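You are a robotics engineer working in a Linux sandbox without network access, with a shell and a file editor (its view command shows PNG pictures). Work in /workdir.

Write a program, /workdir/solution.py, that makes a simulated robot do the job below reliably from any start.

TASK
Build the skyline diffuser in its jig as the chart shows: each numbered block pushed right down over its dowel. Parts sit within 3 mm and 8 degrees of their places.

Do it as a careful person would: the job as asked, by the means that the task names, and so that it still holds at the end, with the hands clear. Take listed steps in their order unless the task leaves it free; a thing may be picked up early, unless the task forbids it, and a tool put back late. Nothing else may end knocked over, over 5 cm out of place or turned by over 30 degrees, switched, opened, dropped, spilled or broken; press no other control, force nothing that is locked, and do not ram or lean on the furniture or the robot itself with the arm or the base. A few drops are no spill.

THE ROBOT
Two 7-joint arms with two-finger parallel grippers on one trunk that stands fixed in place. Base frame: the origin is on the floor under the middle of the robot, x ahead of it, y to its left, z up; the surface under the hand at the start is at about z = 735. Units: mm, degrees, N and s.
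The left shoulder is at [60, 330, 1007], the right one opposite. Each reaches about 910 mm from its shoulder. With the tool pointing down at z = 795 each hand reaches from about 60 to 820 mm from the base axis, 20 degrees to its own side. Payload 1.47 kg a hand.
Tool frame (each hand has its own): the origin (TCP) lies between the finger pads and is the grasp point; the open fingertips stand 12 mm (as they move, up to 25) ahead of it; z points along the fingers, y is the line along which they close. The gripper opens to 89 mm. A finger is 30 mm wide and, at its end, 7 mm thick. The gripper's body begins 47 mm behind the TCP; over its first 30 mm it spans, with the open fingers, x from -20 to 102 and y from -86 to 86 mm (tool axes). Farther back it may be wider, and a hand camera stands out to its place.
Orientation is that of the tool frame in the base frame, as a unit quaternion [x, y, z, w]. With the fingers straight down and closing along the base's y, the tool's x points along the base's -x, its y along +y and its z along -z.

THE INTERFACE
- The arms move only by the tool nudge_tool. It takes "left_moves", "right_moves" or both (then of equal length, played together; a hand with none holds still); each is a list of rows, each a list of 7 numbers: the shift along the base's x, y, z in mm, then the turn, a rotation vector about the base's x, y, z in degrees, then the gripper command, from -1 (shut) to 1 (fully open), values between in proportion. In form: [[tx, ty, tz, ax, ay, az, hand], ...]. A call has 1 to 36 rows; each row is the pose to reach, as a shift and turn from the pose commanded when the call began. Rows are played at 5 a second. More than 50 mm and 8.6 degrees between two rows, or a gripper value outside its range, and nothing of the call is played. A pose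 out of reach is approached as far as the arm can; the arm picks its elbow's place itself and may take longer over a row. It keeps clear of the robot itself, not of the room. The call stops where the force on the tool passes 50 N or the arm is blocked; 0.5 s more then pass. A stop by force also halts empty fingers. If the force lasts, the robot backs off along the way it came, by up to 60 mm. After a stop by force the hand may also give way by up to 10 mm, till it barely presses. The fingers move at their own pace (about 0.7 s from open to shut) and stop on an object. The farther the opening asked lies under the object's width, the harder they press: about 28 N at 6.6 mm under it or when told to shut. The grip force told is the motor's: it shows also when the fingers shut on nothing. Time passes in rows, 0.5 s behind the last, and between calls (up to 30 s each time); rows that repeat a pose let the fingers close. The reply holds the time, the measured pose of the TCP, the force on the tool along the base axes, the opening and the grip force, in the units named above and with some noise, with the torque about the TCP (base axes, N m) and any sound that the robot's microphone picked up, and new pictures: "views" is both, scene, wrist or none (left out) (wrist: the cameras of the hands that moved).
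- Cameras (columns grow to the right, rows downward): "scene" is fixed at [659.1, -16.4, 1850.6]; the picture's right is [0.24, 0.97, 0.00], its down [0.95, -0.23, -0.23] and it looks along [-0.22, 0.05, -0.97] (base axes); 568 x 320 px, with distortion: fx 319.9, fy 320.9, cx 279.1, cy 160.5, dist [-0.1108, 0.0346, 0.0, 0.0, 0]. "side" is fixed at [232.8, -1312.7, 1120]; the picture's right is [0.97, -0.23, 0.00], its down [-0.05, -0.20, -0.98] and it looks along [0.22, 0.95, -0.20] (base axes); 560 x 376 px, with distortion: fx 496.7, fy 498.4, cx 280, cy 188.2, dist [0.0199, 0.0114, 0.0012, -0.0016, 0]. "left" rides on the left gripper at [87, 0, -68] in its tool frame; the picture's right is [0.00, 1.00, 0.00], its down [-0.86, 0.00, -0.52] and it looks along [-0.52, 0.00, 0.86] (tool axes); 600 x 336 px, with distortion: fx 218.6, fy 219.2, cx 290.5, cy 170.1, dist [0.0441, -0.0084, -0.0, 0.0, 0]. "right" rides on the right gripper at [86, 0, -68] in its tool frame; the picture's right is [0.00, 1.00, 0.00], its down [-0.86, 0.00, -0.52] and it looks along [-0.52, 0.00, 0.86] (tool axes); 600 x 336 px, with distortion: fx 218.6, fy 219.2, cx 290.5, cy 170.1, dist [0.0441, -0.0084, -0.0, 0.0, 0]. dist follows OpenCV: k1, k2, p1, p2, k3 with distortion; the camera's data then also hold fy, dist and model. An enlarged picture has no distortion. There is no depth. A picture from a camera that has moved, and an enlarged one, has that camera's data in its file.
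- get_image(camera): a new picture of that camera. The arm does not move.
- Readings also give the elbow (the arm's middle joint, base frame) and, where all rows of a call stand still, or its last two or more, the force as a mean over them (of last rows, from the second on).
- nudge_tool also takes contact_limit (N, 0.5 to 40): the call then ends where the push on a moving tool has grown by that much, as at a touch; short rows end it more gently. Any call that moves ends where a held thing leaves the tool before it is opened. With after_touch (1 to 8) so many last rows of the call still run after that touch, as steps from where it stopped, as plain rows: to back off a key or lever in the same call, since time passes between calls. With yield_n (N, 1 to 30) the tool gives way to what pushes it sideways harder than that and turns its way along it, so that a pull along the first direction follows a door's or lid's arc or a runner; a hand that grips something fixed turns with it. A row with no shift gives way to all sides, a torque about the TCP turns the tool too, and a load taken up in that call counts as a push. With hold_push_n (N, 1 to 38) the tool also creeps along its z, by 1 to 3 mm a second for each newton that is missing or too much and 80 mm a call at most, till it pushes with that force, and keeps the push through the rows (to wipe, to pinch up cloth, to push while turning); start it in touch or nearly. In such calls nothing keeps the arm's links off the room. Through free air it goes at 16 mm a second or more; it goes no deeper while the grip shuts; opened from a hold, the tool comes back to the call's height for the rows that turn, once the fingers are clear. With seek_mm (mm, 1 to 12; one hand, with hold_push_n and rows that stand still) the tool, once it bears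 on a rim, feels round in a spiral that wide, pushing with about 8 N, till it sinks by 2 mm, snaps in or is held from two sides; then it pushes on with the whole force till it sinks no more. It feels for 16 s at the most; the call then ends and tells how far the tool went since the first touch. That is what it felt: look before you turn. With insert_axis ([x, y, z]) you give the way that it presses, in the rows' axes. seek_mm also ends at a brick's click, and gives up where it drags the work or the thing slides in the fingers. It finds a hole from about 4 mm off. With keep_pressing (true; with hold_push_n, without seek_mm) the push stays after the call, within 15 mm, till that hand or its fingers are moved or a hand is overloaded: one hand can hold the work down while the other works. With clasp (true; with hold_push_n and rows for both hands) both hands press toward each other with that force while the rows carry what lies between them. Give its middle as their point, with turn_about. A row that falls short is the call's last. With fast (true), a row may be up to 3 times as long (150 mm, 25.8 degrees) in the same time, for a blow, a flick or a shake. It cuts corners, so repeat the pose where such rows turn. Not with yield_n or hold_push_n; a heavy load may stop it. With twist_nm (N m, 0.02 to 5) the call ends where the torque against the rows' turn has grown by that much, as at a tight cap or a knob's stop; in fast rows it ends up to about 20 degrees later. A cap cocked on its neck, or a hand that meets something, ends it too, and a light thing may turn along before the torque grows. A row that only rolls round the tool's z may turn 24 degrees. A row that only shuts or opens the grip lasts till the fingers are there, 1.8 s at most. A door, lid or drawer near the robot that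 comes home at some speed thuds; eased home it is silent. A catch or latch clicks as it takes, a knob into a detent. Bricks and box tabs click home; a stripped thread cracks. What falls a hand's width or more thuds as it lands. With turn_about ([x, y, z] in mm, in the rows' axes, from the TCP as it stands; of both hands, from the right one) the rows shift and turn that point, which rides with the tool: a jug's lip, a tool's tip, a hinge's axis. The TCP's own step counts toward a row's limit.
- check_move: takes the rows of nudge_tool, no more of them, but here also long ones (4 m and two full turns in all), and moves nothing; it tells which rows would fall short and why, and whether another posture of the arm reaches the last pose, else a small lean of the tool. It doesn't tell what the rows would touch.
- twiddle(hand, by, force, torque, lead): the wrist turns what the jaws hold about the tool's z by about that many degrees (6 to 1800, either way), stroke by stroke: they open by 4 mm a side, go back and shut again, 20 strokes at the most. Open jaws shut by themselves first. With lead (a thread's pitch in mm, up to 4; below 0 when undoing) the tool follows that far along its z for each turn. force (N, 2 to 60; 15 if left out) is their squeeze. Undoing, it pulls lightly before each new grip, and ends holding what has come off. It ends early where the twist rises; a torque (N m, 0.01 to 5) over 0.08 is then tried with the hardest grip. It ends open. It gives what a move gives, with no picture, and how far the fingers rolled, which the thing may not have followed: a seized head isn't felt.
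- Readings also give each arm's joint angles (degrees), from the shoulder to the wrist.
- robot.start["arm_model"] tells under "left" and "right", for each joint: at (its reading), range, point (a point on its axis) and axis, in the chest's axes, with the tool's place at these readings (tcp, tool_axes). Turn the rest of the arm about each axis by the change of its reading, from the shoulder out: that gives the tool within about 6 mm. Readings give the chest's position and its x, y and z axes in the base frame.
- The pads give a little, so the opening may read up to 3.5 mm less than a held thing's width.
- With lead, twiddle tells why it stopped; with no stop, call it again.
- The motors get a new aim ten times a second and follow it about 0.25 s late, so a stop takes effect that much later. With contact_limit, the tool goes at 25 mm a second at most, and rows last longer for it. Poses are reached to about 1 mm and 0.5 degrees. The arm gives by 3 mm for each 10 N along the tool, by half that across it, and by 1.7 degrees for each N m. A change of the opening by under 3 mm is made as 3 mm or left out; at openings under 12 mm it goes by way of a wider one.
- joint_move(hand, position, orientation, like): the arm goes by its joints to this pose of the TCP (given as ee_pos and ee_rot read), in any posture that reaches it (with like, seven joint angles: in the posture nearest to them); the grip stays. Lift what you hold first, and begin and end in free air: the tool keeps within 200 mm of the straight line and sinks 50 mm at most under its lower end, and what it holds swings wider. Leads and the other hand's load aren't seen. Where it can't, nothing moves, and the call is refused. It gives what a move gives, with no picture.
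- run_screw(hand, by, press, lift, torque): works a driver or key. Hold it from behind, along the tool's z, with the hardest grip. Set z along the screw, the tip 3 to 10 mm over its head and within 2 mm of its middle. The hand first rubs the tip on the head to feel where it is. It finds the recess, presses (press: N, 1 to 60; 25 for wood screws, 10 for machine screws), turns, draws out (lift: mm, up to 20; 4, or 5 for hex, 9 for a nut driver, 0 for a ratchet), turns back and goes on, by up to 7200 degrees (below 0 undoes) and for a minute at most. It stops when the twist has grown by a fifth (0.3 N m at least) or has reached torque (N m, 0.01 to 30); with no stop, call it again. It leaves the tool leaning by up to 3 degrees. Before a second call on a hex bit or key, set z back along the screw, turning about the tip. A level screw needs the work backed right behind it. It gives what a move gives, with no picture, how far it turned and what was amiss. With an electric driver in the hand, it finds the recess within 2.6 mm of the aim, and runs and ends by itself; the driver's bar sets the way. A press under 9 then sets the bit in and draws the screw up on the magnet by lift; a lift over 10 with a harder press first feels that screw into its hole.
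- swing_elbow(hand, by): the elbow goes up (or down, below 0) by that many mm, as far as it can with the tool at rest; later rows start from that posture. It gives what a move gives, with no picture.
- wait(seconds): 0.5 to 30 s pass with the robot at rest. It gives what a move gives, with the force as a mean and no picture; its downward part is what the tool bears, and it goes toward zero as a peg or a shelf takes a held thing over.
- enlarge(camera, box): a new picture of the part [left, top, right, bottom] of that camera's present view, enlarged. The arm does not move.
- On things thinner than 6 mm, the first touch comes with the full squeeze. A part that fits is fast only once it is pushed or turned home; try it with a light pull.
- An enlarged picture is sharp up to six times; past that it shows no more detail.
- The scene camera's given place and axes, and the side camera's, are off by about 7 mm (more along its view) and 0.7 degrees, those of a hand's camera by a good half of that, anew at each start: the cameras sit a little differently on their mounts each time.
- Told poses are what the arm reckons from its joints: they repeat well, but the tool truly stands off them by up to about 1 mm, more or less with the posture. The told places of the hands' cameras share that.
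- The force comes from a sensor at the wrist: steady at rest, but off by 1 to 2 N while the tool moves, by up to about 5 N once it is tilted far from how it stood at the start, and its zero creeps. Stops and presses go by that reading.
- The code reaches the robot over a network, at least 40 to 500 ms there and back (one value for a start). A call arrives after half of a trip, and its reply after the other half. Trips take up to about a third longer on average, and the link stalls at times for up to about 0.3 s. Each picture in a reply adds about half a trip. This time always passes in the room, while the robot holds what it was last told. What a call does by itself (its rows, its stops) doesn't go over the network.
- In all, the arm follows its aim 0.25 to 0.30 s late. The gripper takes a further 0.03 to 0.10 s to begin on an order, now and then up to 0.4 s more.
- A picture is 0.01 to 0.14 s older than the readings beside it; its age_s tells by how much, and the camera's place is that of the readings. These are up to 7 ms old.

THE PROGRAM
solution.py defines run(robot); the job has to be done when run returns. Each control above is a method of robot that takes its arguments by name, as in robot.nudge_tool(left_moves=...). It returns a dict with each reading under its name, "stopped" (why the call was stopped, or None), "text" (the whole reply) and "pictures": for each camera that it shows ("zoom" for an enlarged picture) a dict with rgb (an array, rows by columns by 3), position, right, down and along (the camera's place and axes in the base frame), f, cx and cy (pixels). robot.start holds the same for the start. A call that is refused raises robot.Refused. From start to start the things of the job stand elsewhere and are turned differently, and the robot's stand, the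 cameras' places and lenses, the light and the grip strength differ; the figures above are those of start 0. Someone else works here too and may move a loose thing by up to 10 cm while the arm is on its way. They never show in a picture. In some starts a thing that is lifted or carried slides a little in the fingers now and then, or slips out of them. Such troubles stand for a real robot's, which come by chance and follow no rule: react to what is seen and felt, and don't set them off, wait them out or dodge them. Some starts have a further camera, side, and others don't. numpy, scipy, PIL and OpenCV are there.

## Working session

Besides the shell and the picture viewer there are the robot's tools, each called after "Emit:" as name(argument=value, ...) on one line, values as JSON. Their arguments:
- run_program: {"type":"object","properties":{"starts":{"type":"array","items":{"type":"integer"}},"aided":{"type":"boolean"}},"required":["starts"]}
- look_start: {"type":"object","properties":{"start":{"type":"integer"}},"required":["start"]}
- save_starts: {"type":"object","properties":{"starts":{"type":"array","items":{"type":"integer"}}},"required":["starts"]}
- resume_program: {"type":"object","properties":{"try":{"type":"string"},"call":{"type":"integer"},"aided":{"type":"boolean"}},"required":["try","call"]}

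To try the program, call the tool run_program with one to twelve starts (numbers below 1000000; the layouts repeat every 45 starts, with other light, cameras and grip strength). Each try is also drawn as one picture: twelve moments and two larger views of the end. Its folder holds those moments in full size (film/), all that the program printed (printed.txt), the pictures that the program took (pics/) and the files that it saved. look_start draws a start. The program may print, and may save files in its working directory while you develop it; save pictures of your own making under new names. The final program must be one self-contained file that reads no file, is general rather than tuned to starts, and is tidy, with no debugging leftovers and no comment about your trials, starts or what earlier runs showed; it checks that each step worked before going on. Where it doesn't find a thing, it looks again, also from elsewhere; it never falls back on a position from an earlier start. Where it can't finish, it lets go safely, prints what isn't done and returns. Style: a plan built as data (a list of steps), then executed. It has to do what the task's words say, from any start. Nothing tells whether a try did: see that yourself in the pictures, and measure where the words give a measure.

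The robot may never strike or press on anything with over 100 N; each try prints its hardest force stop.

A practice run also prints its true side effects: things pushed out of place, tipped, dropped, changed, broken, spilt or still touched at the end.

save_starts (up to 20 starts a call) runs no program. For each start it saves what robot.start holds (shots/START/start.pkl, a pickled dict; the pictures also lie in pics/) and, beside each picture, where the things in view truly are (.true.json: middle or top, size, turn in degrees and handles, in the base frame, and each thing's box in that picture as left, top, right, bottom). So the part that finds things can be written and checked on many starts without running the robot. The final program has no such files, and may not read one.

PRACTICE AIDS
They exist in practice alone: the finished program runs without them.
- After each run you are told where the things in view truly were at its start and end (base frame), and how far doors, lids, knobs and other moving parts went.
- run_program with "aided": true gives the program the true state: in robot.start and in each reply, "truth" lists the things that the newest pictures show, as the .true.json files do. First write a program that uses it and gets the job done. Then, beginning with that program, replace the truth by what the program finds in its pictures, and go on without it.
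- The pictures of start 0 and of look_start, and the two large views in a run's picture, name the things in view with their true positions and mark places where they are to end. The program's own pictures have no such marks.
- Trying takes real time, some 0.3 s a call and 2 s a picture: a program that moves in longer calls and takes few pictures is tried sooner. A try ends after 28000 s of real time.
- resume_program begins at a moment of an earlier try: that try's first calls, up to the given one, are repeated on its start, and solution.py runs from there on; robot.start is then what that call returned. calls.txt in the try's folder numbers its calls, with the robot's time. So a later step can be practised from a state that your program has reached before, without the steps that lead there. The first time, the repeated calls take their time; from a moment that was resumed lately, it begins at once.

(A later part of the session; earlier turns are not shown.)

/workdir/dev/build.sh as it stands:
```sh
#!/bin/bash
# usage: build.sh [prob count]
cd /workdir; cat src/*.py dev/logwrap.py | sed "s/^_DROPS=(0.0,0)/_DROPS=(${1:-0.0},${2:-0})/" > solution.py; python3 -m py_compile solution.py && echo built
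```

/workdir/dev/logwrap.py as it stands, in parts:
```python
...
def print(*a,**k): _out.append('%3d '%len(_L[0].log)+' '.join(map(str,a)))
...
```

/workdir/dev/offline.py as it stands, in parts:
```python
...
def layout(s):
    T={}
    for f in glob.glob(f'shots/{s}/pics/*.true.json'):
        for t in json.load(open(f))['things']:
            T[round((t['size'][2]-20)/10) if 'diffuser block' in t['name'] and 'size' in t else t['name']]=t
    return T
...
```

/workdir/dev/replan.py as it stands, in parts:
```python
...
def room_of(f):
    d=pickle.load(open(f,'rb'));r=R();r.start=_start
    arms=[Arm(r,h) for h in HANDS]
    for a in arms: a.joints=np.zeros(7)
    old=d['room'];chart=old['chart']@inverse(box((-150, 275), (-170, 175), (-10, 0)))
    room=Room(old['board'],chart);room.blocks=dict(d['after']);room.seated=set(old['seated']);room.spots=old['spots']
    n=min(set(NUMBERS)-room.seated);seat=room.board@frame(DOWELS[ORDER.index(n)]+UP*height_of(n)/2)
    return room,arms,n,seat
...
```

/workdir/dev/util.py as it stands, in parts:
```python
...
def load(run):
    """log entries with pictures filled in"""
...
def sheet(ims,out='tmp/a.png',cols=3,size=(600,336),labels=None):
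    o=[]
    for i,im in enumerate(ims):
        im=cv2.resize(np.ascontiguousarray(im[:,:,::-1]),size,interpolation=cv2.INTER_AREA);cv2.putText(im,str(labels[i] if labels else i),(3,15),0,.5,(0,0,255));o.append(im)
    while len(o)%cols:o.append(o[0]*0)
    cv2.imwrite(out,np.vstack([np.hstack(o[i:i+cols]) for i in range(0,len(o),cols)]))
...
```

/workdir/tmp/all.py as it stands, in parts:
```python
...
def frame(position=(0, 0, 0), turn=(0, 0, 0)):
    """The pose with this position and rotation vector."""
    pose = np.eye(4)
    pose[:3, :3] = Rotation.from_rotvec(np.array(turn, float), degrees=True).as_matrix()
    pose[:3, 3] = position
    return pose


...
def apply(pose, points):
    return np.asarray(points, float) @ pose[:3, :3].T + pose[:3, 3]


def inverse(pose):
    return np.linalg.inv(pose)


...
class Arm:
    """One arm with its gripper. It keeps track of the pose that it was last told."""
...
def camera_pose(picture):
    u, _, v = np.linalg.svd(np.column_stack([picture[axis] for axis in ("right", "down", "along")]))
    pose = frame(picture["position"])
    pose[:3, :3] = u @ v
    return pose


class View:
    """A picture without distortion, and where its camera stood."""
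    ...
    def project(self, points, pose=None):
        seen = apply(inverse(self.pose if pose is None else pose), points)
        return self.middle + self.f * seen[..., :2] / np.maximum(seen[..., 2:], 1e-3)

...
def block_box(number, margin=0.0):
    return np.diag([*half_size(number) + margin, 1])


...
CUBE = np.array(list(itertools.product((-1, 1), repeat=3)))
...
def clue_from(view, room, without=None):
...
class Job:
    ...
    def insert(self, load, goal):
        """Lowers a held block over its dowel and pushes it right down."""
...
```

```bash
cd /workdir && python3 - <<'E'
import json,glob,pickle,numpy as np,os
seen={}
for f in glob.glob('runs/0[12]*/log.pkl'):
    try:L=pickle.load(open(f,'rb'))
    except Exception: continue
    T=[t for x in L if isinstance(x[2],dict) for t in x[2].get('truth',[])]
    b=[t for t in T if t['name']=='diffuser board']
    if not b: continue
    for t in {t['name']:t for t in T}.values():
        if 'block' not in t['name'] and t['name']!='diffuser board' and 'centre' in t:
            own=np.subtract(t['centre'],b[0]['centre'])-(10,0,0)
            if own[0]<380 and abs(own[1])<900: seen.setdefault(t['name'],set()).add((tuple(own),tuple(t.get('size',())),t.get('yaw',0)))
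for k,v in seen.items(): print(k,len(v),[(tuple(map(int,a)),b,c) for a,b,c in sorted(v)[:3]])
E
```

```text
leaflet 2 [((246, -730, 121), (420.0, 193.0, 265.0), 90.0), ((276, 240, 121), (420.0, 193.0, 265.0), 90.0)]
diffuser chart 41 [((195, -268, 121), (420.0, 193.0, 265.0), -92.0), ((214, -270, 121), (420.0, 193.0, 265.0), -87.0), ((227, -251, 121), (420.0, 193.0, 265.0), -88.0)]
binding post pack 1 [((-75, -635, -1), (78.0, 48.0, 22.0), -86.0)]
spike pack 1 [((25, -635, -1), (70.0, 44.0, 22.0), -86.0)]
brown spares box inner wall 1 [((-30, -749, -11), (), 0)]
brown spares box wall top 1 [((-30, -777, -11), (), 0)]
brown spares box right front ear 1 [((-147, -806, -11), (), 0)]
brown spares box front wall 1 [((-30, -806, -11), (), 0)]
```

Emit:
run_program(starts=[38], aided=true)

```text
start 38: the program ran to its end; ended at 66 s after 39 calls; force stops 0; side effects: none; picture: runs/021_start38/film.png
truly, at the start (base frame, mm): birch diffuser block middle [464.0, 404.0, 790.0], turned 20.0 degrees; birch diffuser block middle [450.0, 296.0, 750.0], turned 150.0 degrees; walnut diffuser block middle [647.0, 197.0, 785.0], turned -87.0 degrees; cherry diffuser block middle [454.0, -46.0, 755.0], turned -49.0 degrees; oak diffuser block middle [513.0, -232.0, 780.0], turned -112.0 degrees; oak diffuser block middle [554.0, -378.0, 760.0], turned -57.0 degrees; oak diffuser block middle [736.0, 367.0, 800.0], turned -45.0 degrees; walnut diffuser block middle [585.0, 306.0, 805.0], turned -108.0 degrees; cherry diffuser block middle [709.0, 264.0, 795.0], turned -174.0 degrees; birch diffuser block middle [639.0, -162.0, 770.0], turned -108.0 degrees; walnut diffuser block middle [707.0, -182.0, 765.0], turned 97.0 degrees; cherry diffuser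 block middle [649.0, -301.0, 775.0], turned -6.0 degrees; diffuser board middle [605.0, 30.0, 747.0], turned -90.0 degrees
truly, at the end (base frame, mm): birch diffuser block middle [464.0, 404.0, 790.0], turned 20.0 degrees; birch diffuser block middle [428.0, 296.0, 750.0], turned 150.0 degrees; walnut diffuser block middle [647.0, 197.0, 785.0], turned -87.0 degrees; cherry diffuser block middle [454.0, -46.0, 755.0], turned -49.0 degrees; oak diffuser block middle [513.0, -232.0, 780.0], turned -112.0 degrees; oak diffuser block middle [554.0, -378.0, 760.0], turned -57.0 degrees; oak diffuser block middle [736.0, 367.0, 800.0], turned -45.0 degrees; walnut diffuser block middle [585.0, 306.0, 805.0], turned -108.0 degrees; cherry diffuser block middle [709.0, 264.0, 795.0], turned -174.0 degrees; birch diffuser block middle [639.0, -162.0, 770.0], turned -108.0 degrees; walnut diffuser block middle [707.0, -182.0, 765.0], turned 97.0 degrees; cherry diffuser block middle [649.0, -301.0, 775.0], turned -6.0 degrees; diffuser board middle [605.0, 30.0, 747.0], turned -90.0 degrees
[450.0, 296.0, 750.0] 150.0
stopped in row 9 (left hand): the force on the tool changed by as much as was asked; the commanded pose now lies on the row's line, as far along as the tool got [-0.1  0.  -0.1]
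None [1.4, -0.4, 3.5] [-39.1   0.    0. ]
0 5 (-40, 0, 0) -> [-37.   0.   0.] 150.0 0
stopped in row 9 (left hand): the force on the tool changed by as much as was asked; the commanded pose now lies on the row's line, as far along as the tool got [ 0.87106781  0.         -0.28427125]
None [0.1, 0.6, 2.8] [41.27106781  0.8        -0.58427125]
45 5 (40, 0, 0) -> [40.  0.  0.] 149.0 0
stopped in row 9 (left hand): the force on the tool changed by as much as was asked; the commanded pose now lies on the row's line, as far along as the tool got [-0.22893219  0.         -0.38427125]
None [0.7, 0.4, 7.7] [-37.32893219   0.4         -0.38427125]
45 8 (-40, 0, 0) -> [-39.   1.   0.] 149.0 0
stopped in row 9 (left hand): the force on the tool changed by as much as was asked; the commanded pose now lies on the row's line, as far along as the tool got [ 0.2 -0.1 -0.4]
None [-2.2, -0.4, 9.5] [41.1 -0.4 -0.6]
0 10 (40, 0, 0) -> [39. -1.  0.] 149.0 0
stopped in row 9 (left hand): the force on the tool changed by as much as was asked; the commanded pose now lies on the row's line, as far along as the tool got [ 0.70961894 -0.8        -0.05063509]
None [0.2, -0.1, 2.9] [-30.09038106  -0.3         -0.05063509]
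30 3 (-30, 0, 0) -> [-25.   0.   0.] 150.0 0
```

```bash
cd /workdir && dev/build.sh && cat > tmp/f4.py <<'E'
import sys;sys.path.insert(0,'dev')
from offline import *
def views_of(d):
    out=[]
    for v in d['views']:
        w=View.__new__(View);w.__dict__=dict(v);w.rgb=cv2.imdecode(v['rgb'],1);out.append(w)
    return out
if __name__=='__main__':
    d=pickle.load(open(sorted(glob.glob('runs/020_start24/fallen*.pkl'))[-3],'rb'));V=views_of(d);B=d['room']['board']
    ims=[]
    for v in [V[2],V[3],V[7],V[8]]+V[d['n']:d['n']+2]:
        im=cv2.resize(v.rgb,None,fx=1.5,fy=1.5)
        def line(a,b,c):
            p=v.project(apply(B,np.linspace(a,b,20)))*1.5+.25;cv2.polylines(im,[p.round().astype(np.int32)],False,c,1)
        line((180,30,-12),(180,450,-12),(255,0,0));line((372,30,-12),(372,450,-12),(255,0,0))
        for y in (30,450): line((372,y,-12),(207,y,253),(0,255,0))
        line((207,30,253),(207,450,253),(0,255,0))
        for y in (125,355): line((185,y,-10),(250,y,183),(0,0,255));line((185,y,-10),(372,y,-10),(0,0,255))
        ims.append(im)
    sheet(ims,cols=2,size=(900,498))
E
python3 tmp/f4.py
```

```text
built
```

View /workdir/tmp/a.png

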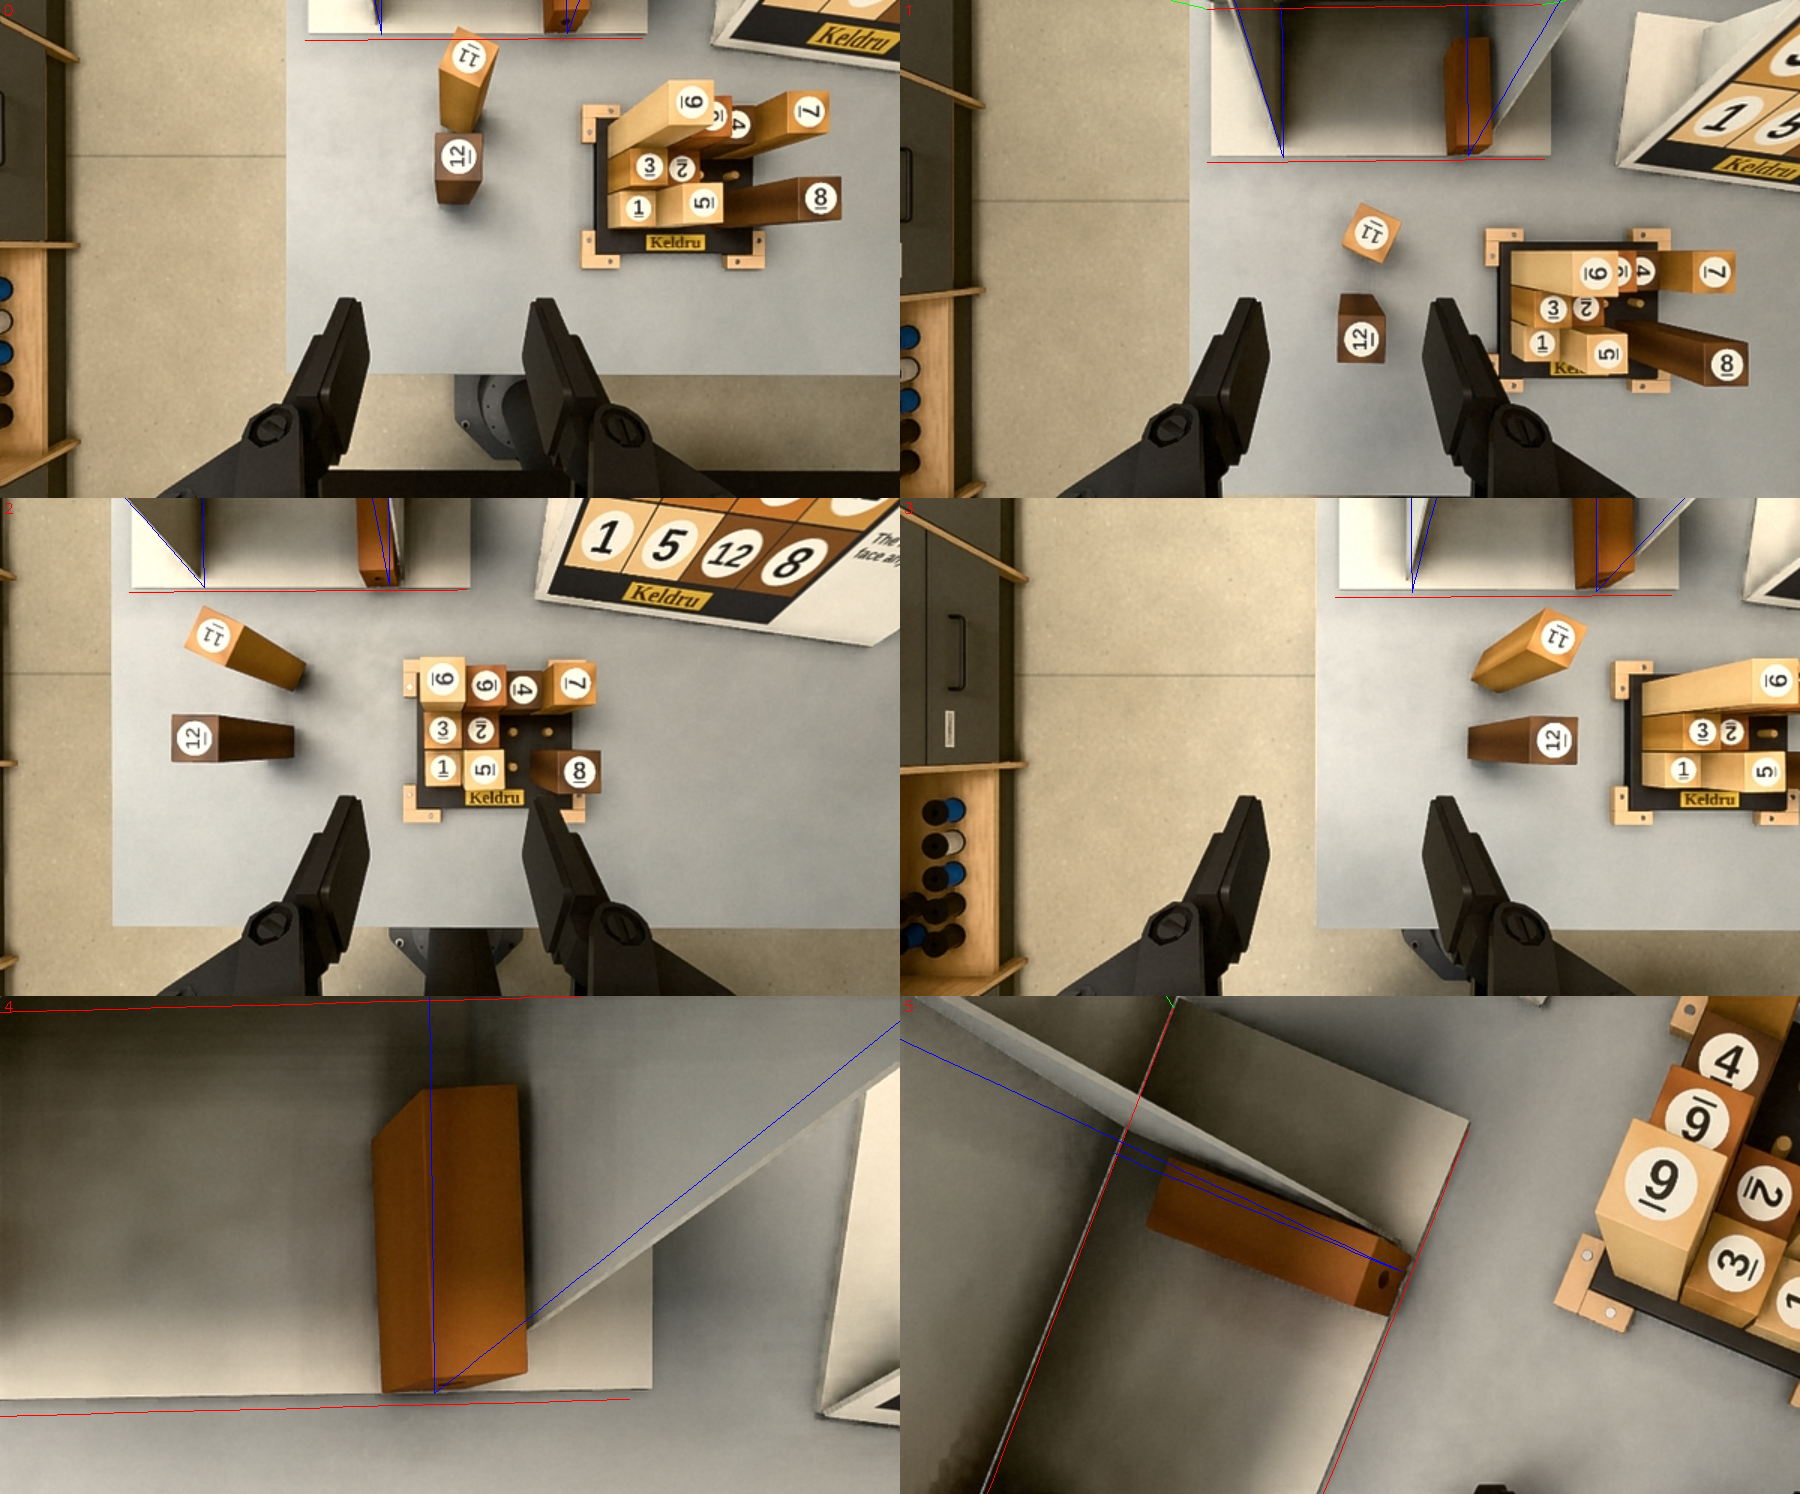

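```bash
cd /workdir && cat > tmp/f5.py <<'E'
import sys;sys.path.insert(0,'dev');sys.path.insert(0,'tmp')
from f4 import *
ims=[]
def draw(v,B):
    im=cv2.resize(v.rgb,None,fx=1.5,fy=1.5)
    def line(a,b,c):
        P=apply(B,np.linspace(a,b,20));P=P[apply(inverse(v.pose),P)[:,2]>20]
        if len(P)>1: p=v.project(P)*1.5+.25;cv2.polylines(im,[p.round().astype(np.int32)],False,c,1)
    for y in (30,450): line((372,y,-12),(210,y,253),(0,255,0))
    line((210,30,253),(210,450,253),(0,255,0))
    for y in (114,366): line((193,y,-9),(250,y,183),(0,0,255))
    ims.append(im)
for r,idx in (('019_start29',(0,1)),('019_start30',(0,2))):
    d=pickle.load(open(sorted(glob.glob(f'runs/{r}/fallen*.pkl'))[-1],'rb'));V=views_of(d);B=d['room']['board']
    for i in idx: draw(V[d['n']+i],B)
draw(V[3],B)
for s in (1,4,5):
    st=pickle.load(open(f'shots/{s}/start.pkl','rb'));p=st['pictures']['side'];v=View.__new__(View);v.rgb=p['rgb'];v.f=p['f'];v.middle=np.array([p['cx'],p['cy']])-.5;v.pose=camera_pose(p)
    draw(v,frame(np.add(layout(s)['diffuser board']['centre'],(10,0,0))))
sheet(ims,cols=2,size=(900,498))
E
python3 tmp/f5.py
```

```text
(no output)
```

View /workdir/tmp/a.png

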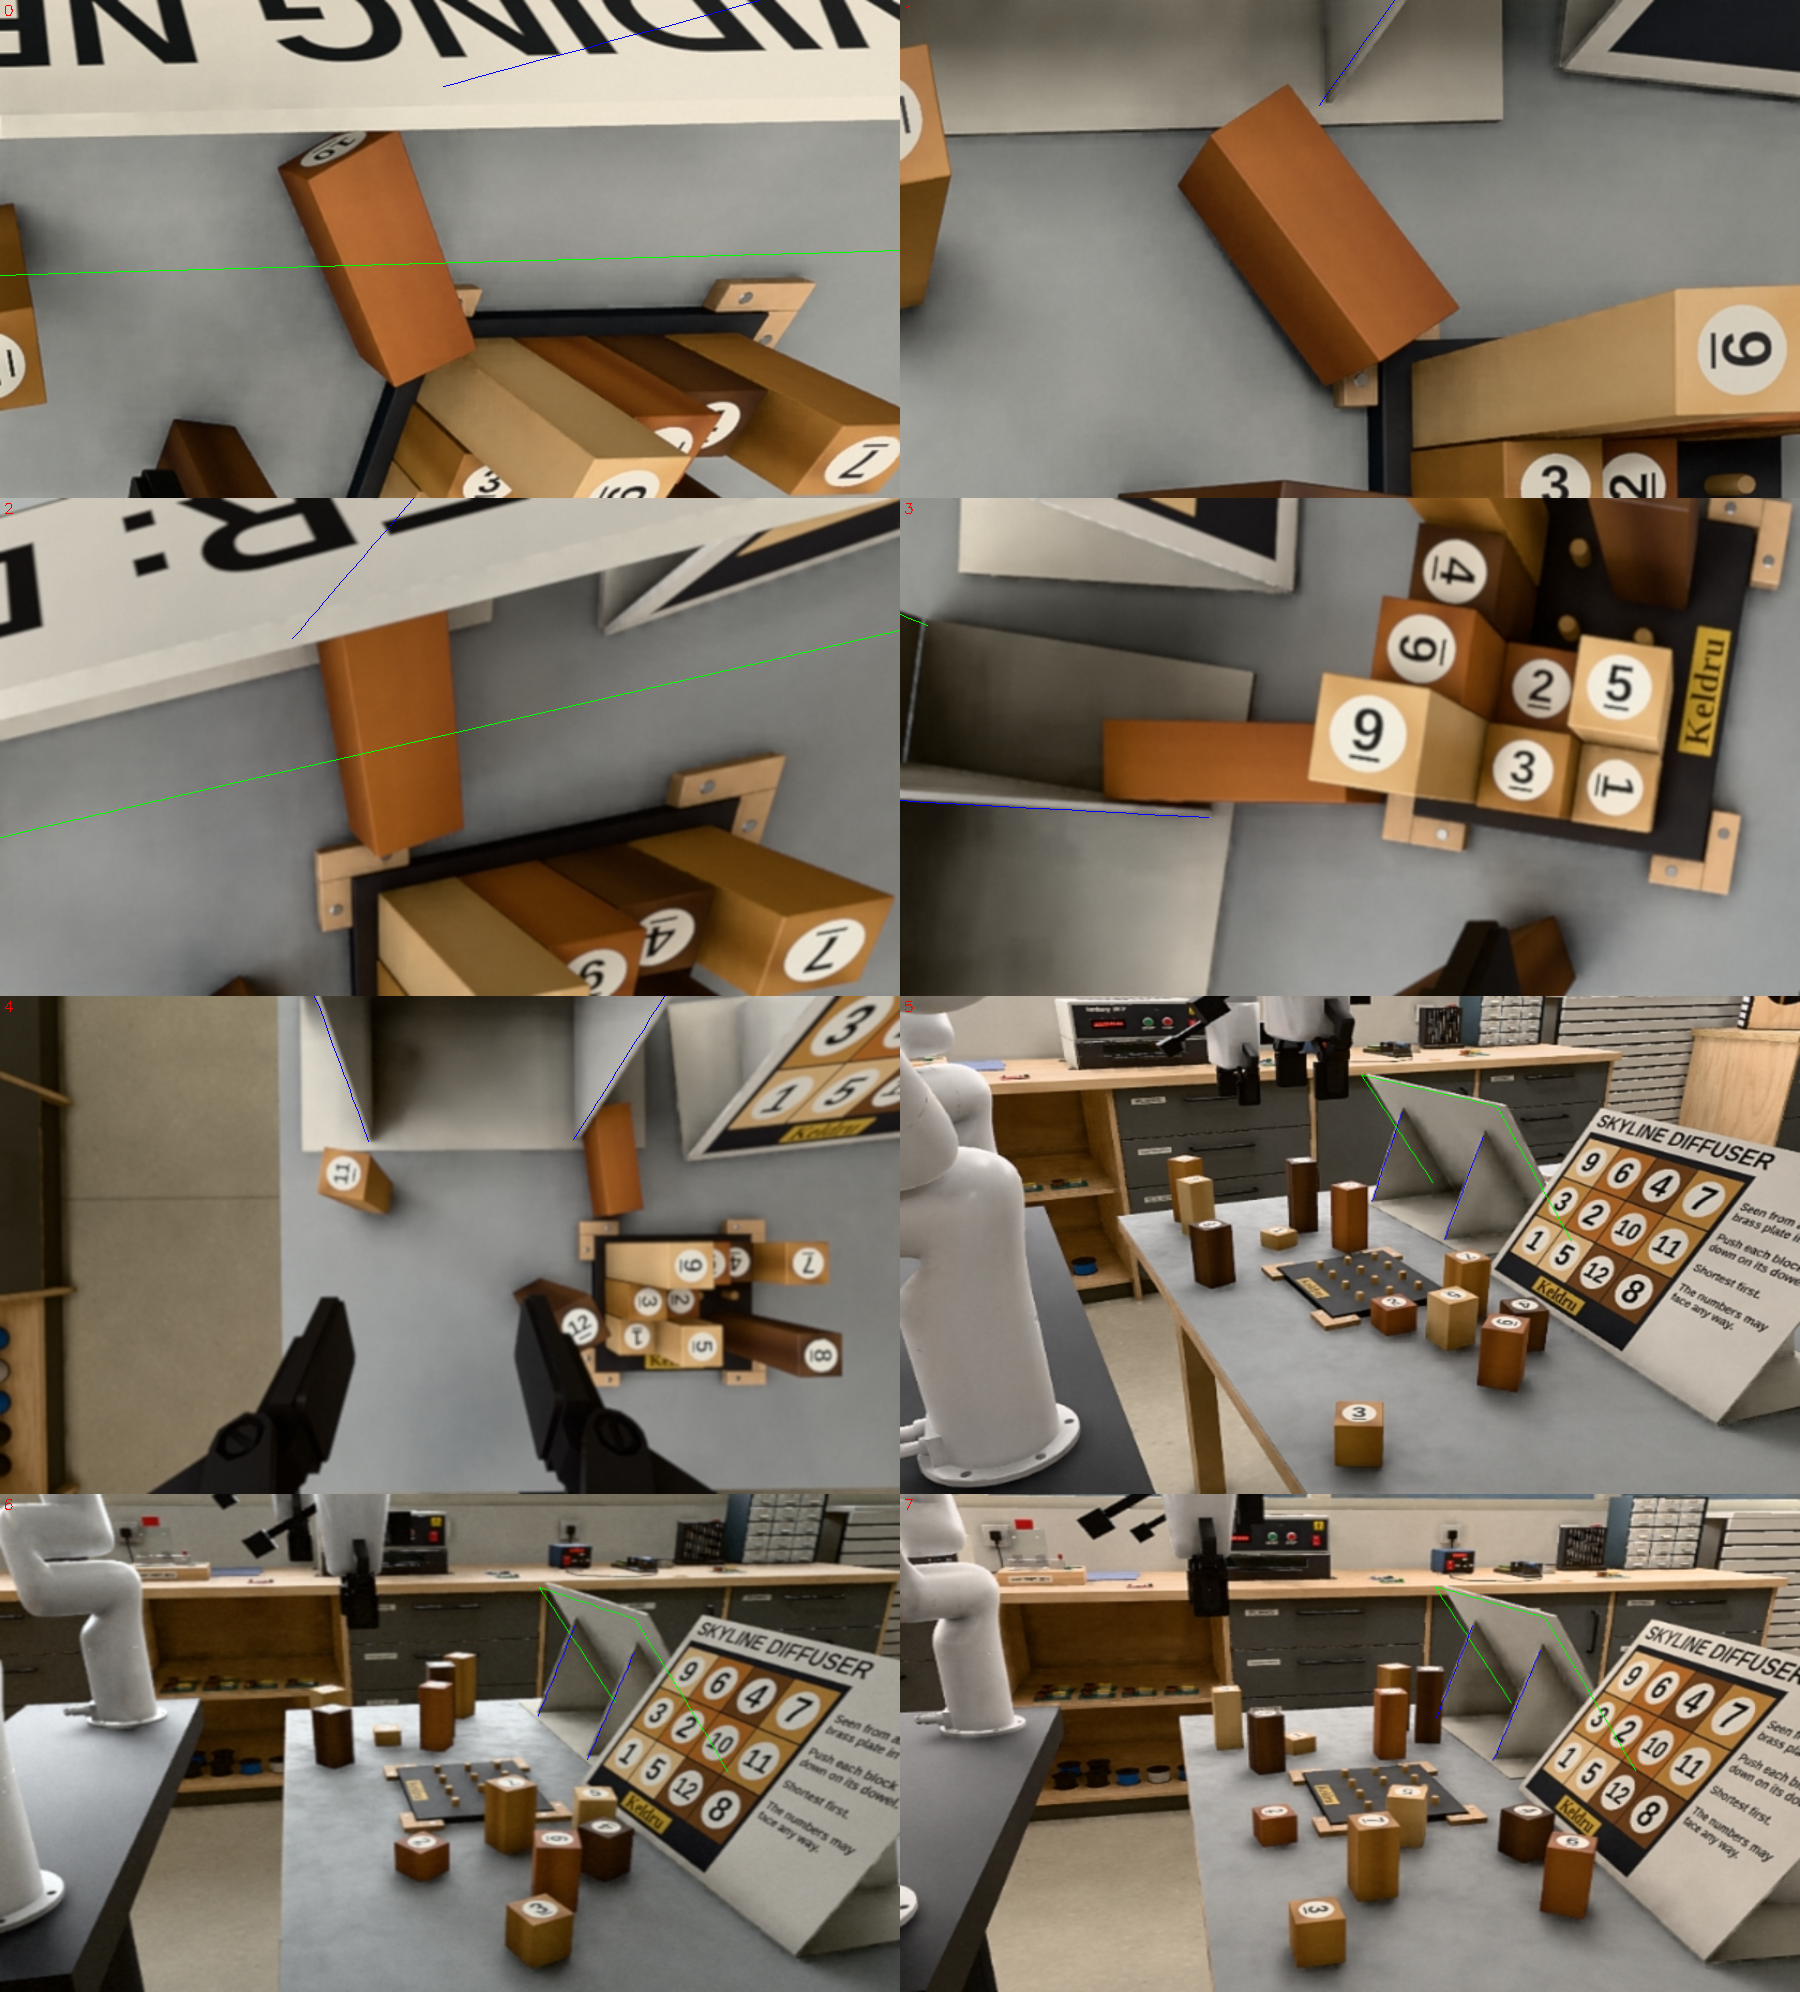

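```bash
cd /workdir && cat > tmp/f6.py <<'E'
import sys;sys.path.insert(0,'dev');sys.path.insert(0,'tmp')
from f4 import *
from replan import room_of
room,arms,n,seat=room_of('runs/020_start44/fallen471.pkl') if os.path.exists('runs/020_start44/fallen471.pkl') else None
fs=sorted(glob.glob('runs/020_start44/pics/*.png'),key=lambda f:int(os.path.basename(f).split('_')[0]))
L=load('runs/020_start44')
ims=[]
for i in (475,476):
    p=pic(L[i][2]['pictures']['zoom']);arm=Arm(type('R',(),{'start':L[0][2]})(),L[i][1]['camera']);v=View(p,arm)
    c=clue_from(v,room,8);im=v.rgb.copy()
    cv2.polylines(im,[cv2.convexHull(v.project(apply(room.blocks[8]@block_box(8),CUBE)).astype(np.int32))],True,(0,255,0))
    ims+=[im,np.dstack([np.uint8(127+127*c.wood)]*3)]
sheet(ims,cols=2)
E
python3 tmp/f6.py
```

```text
(no output)
```

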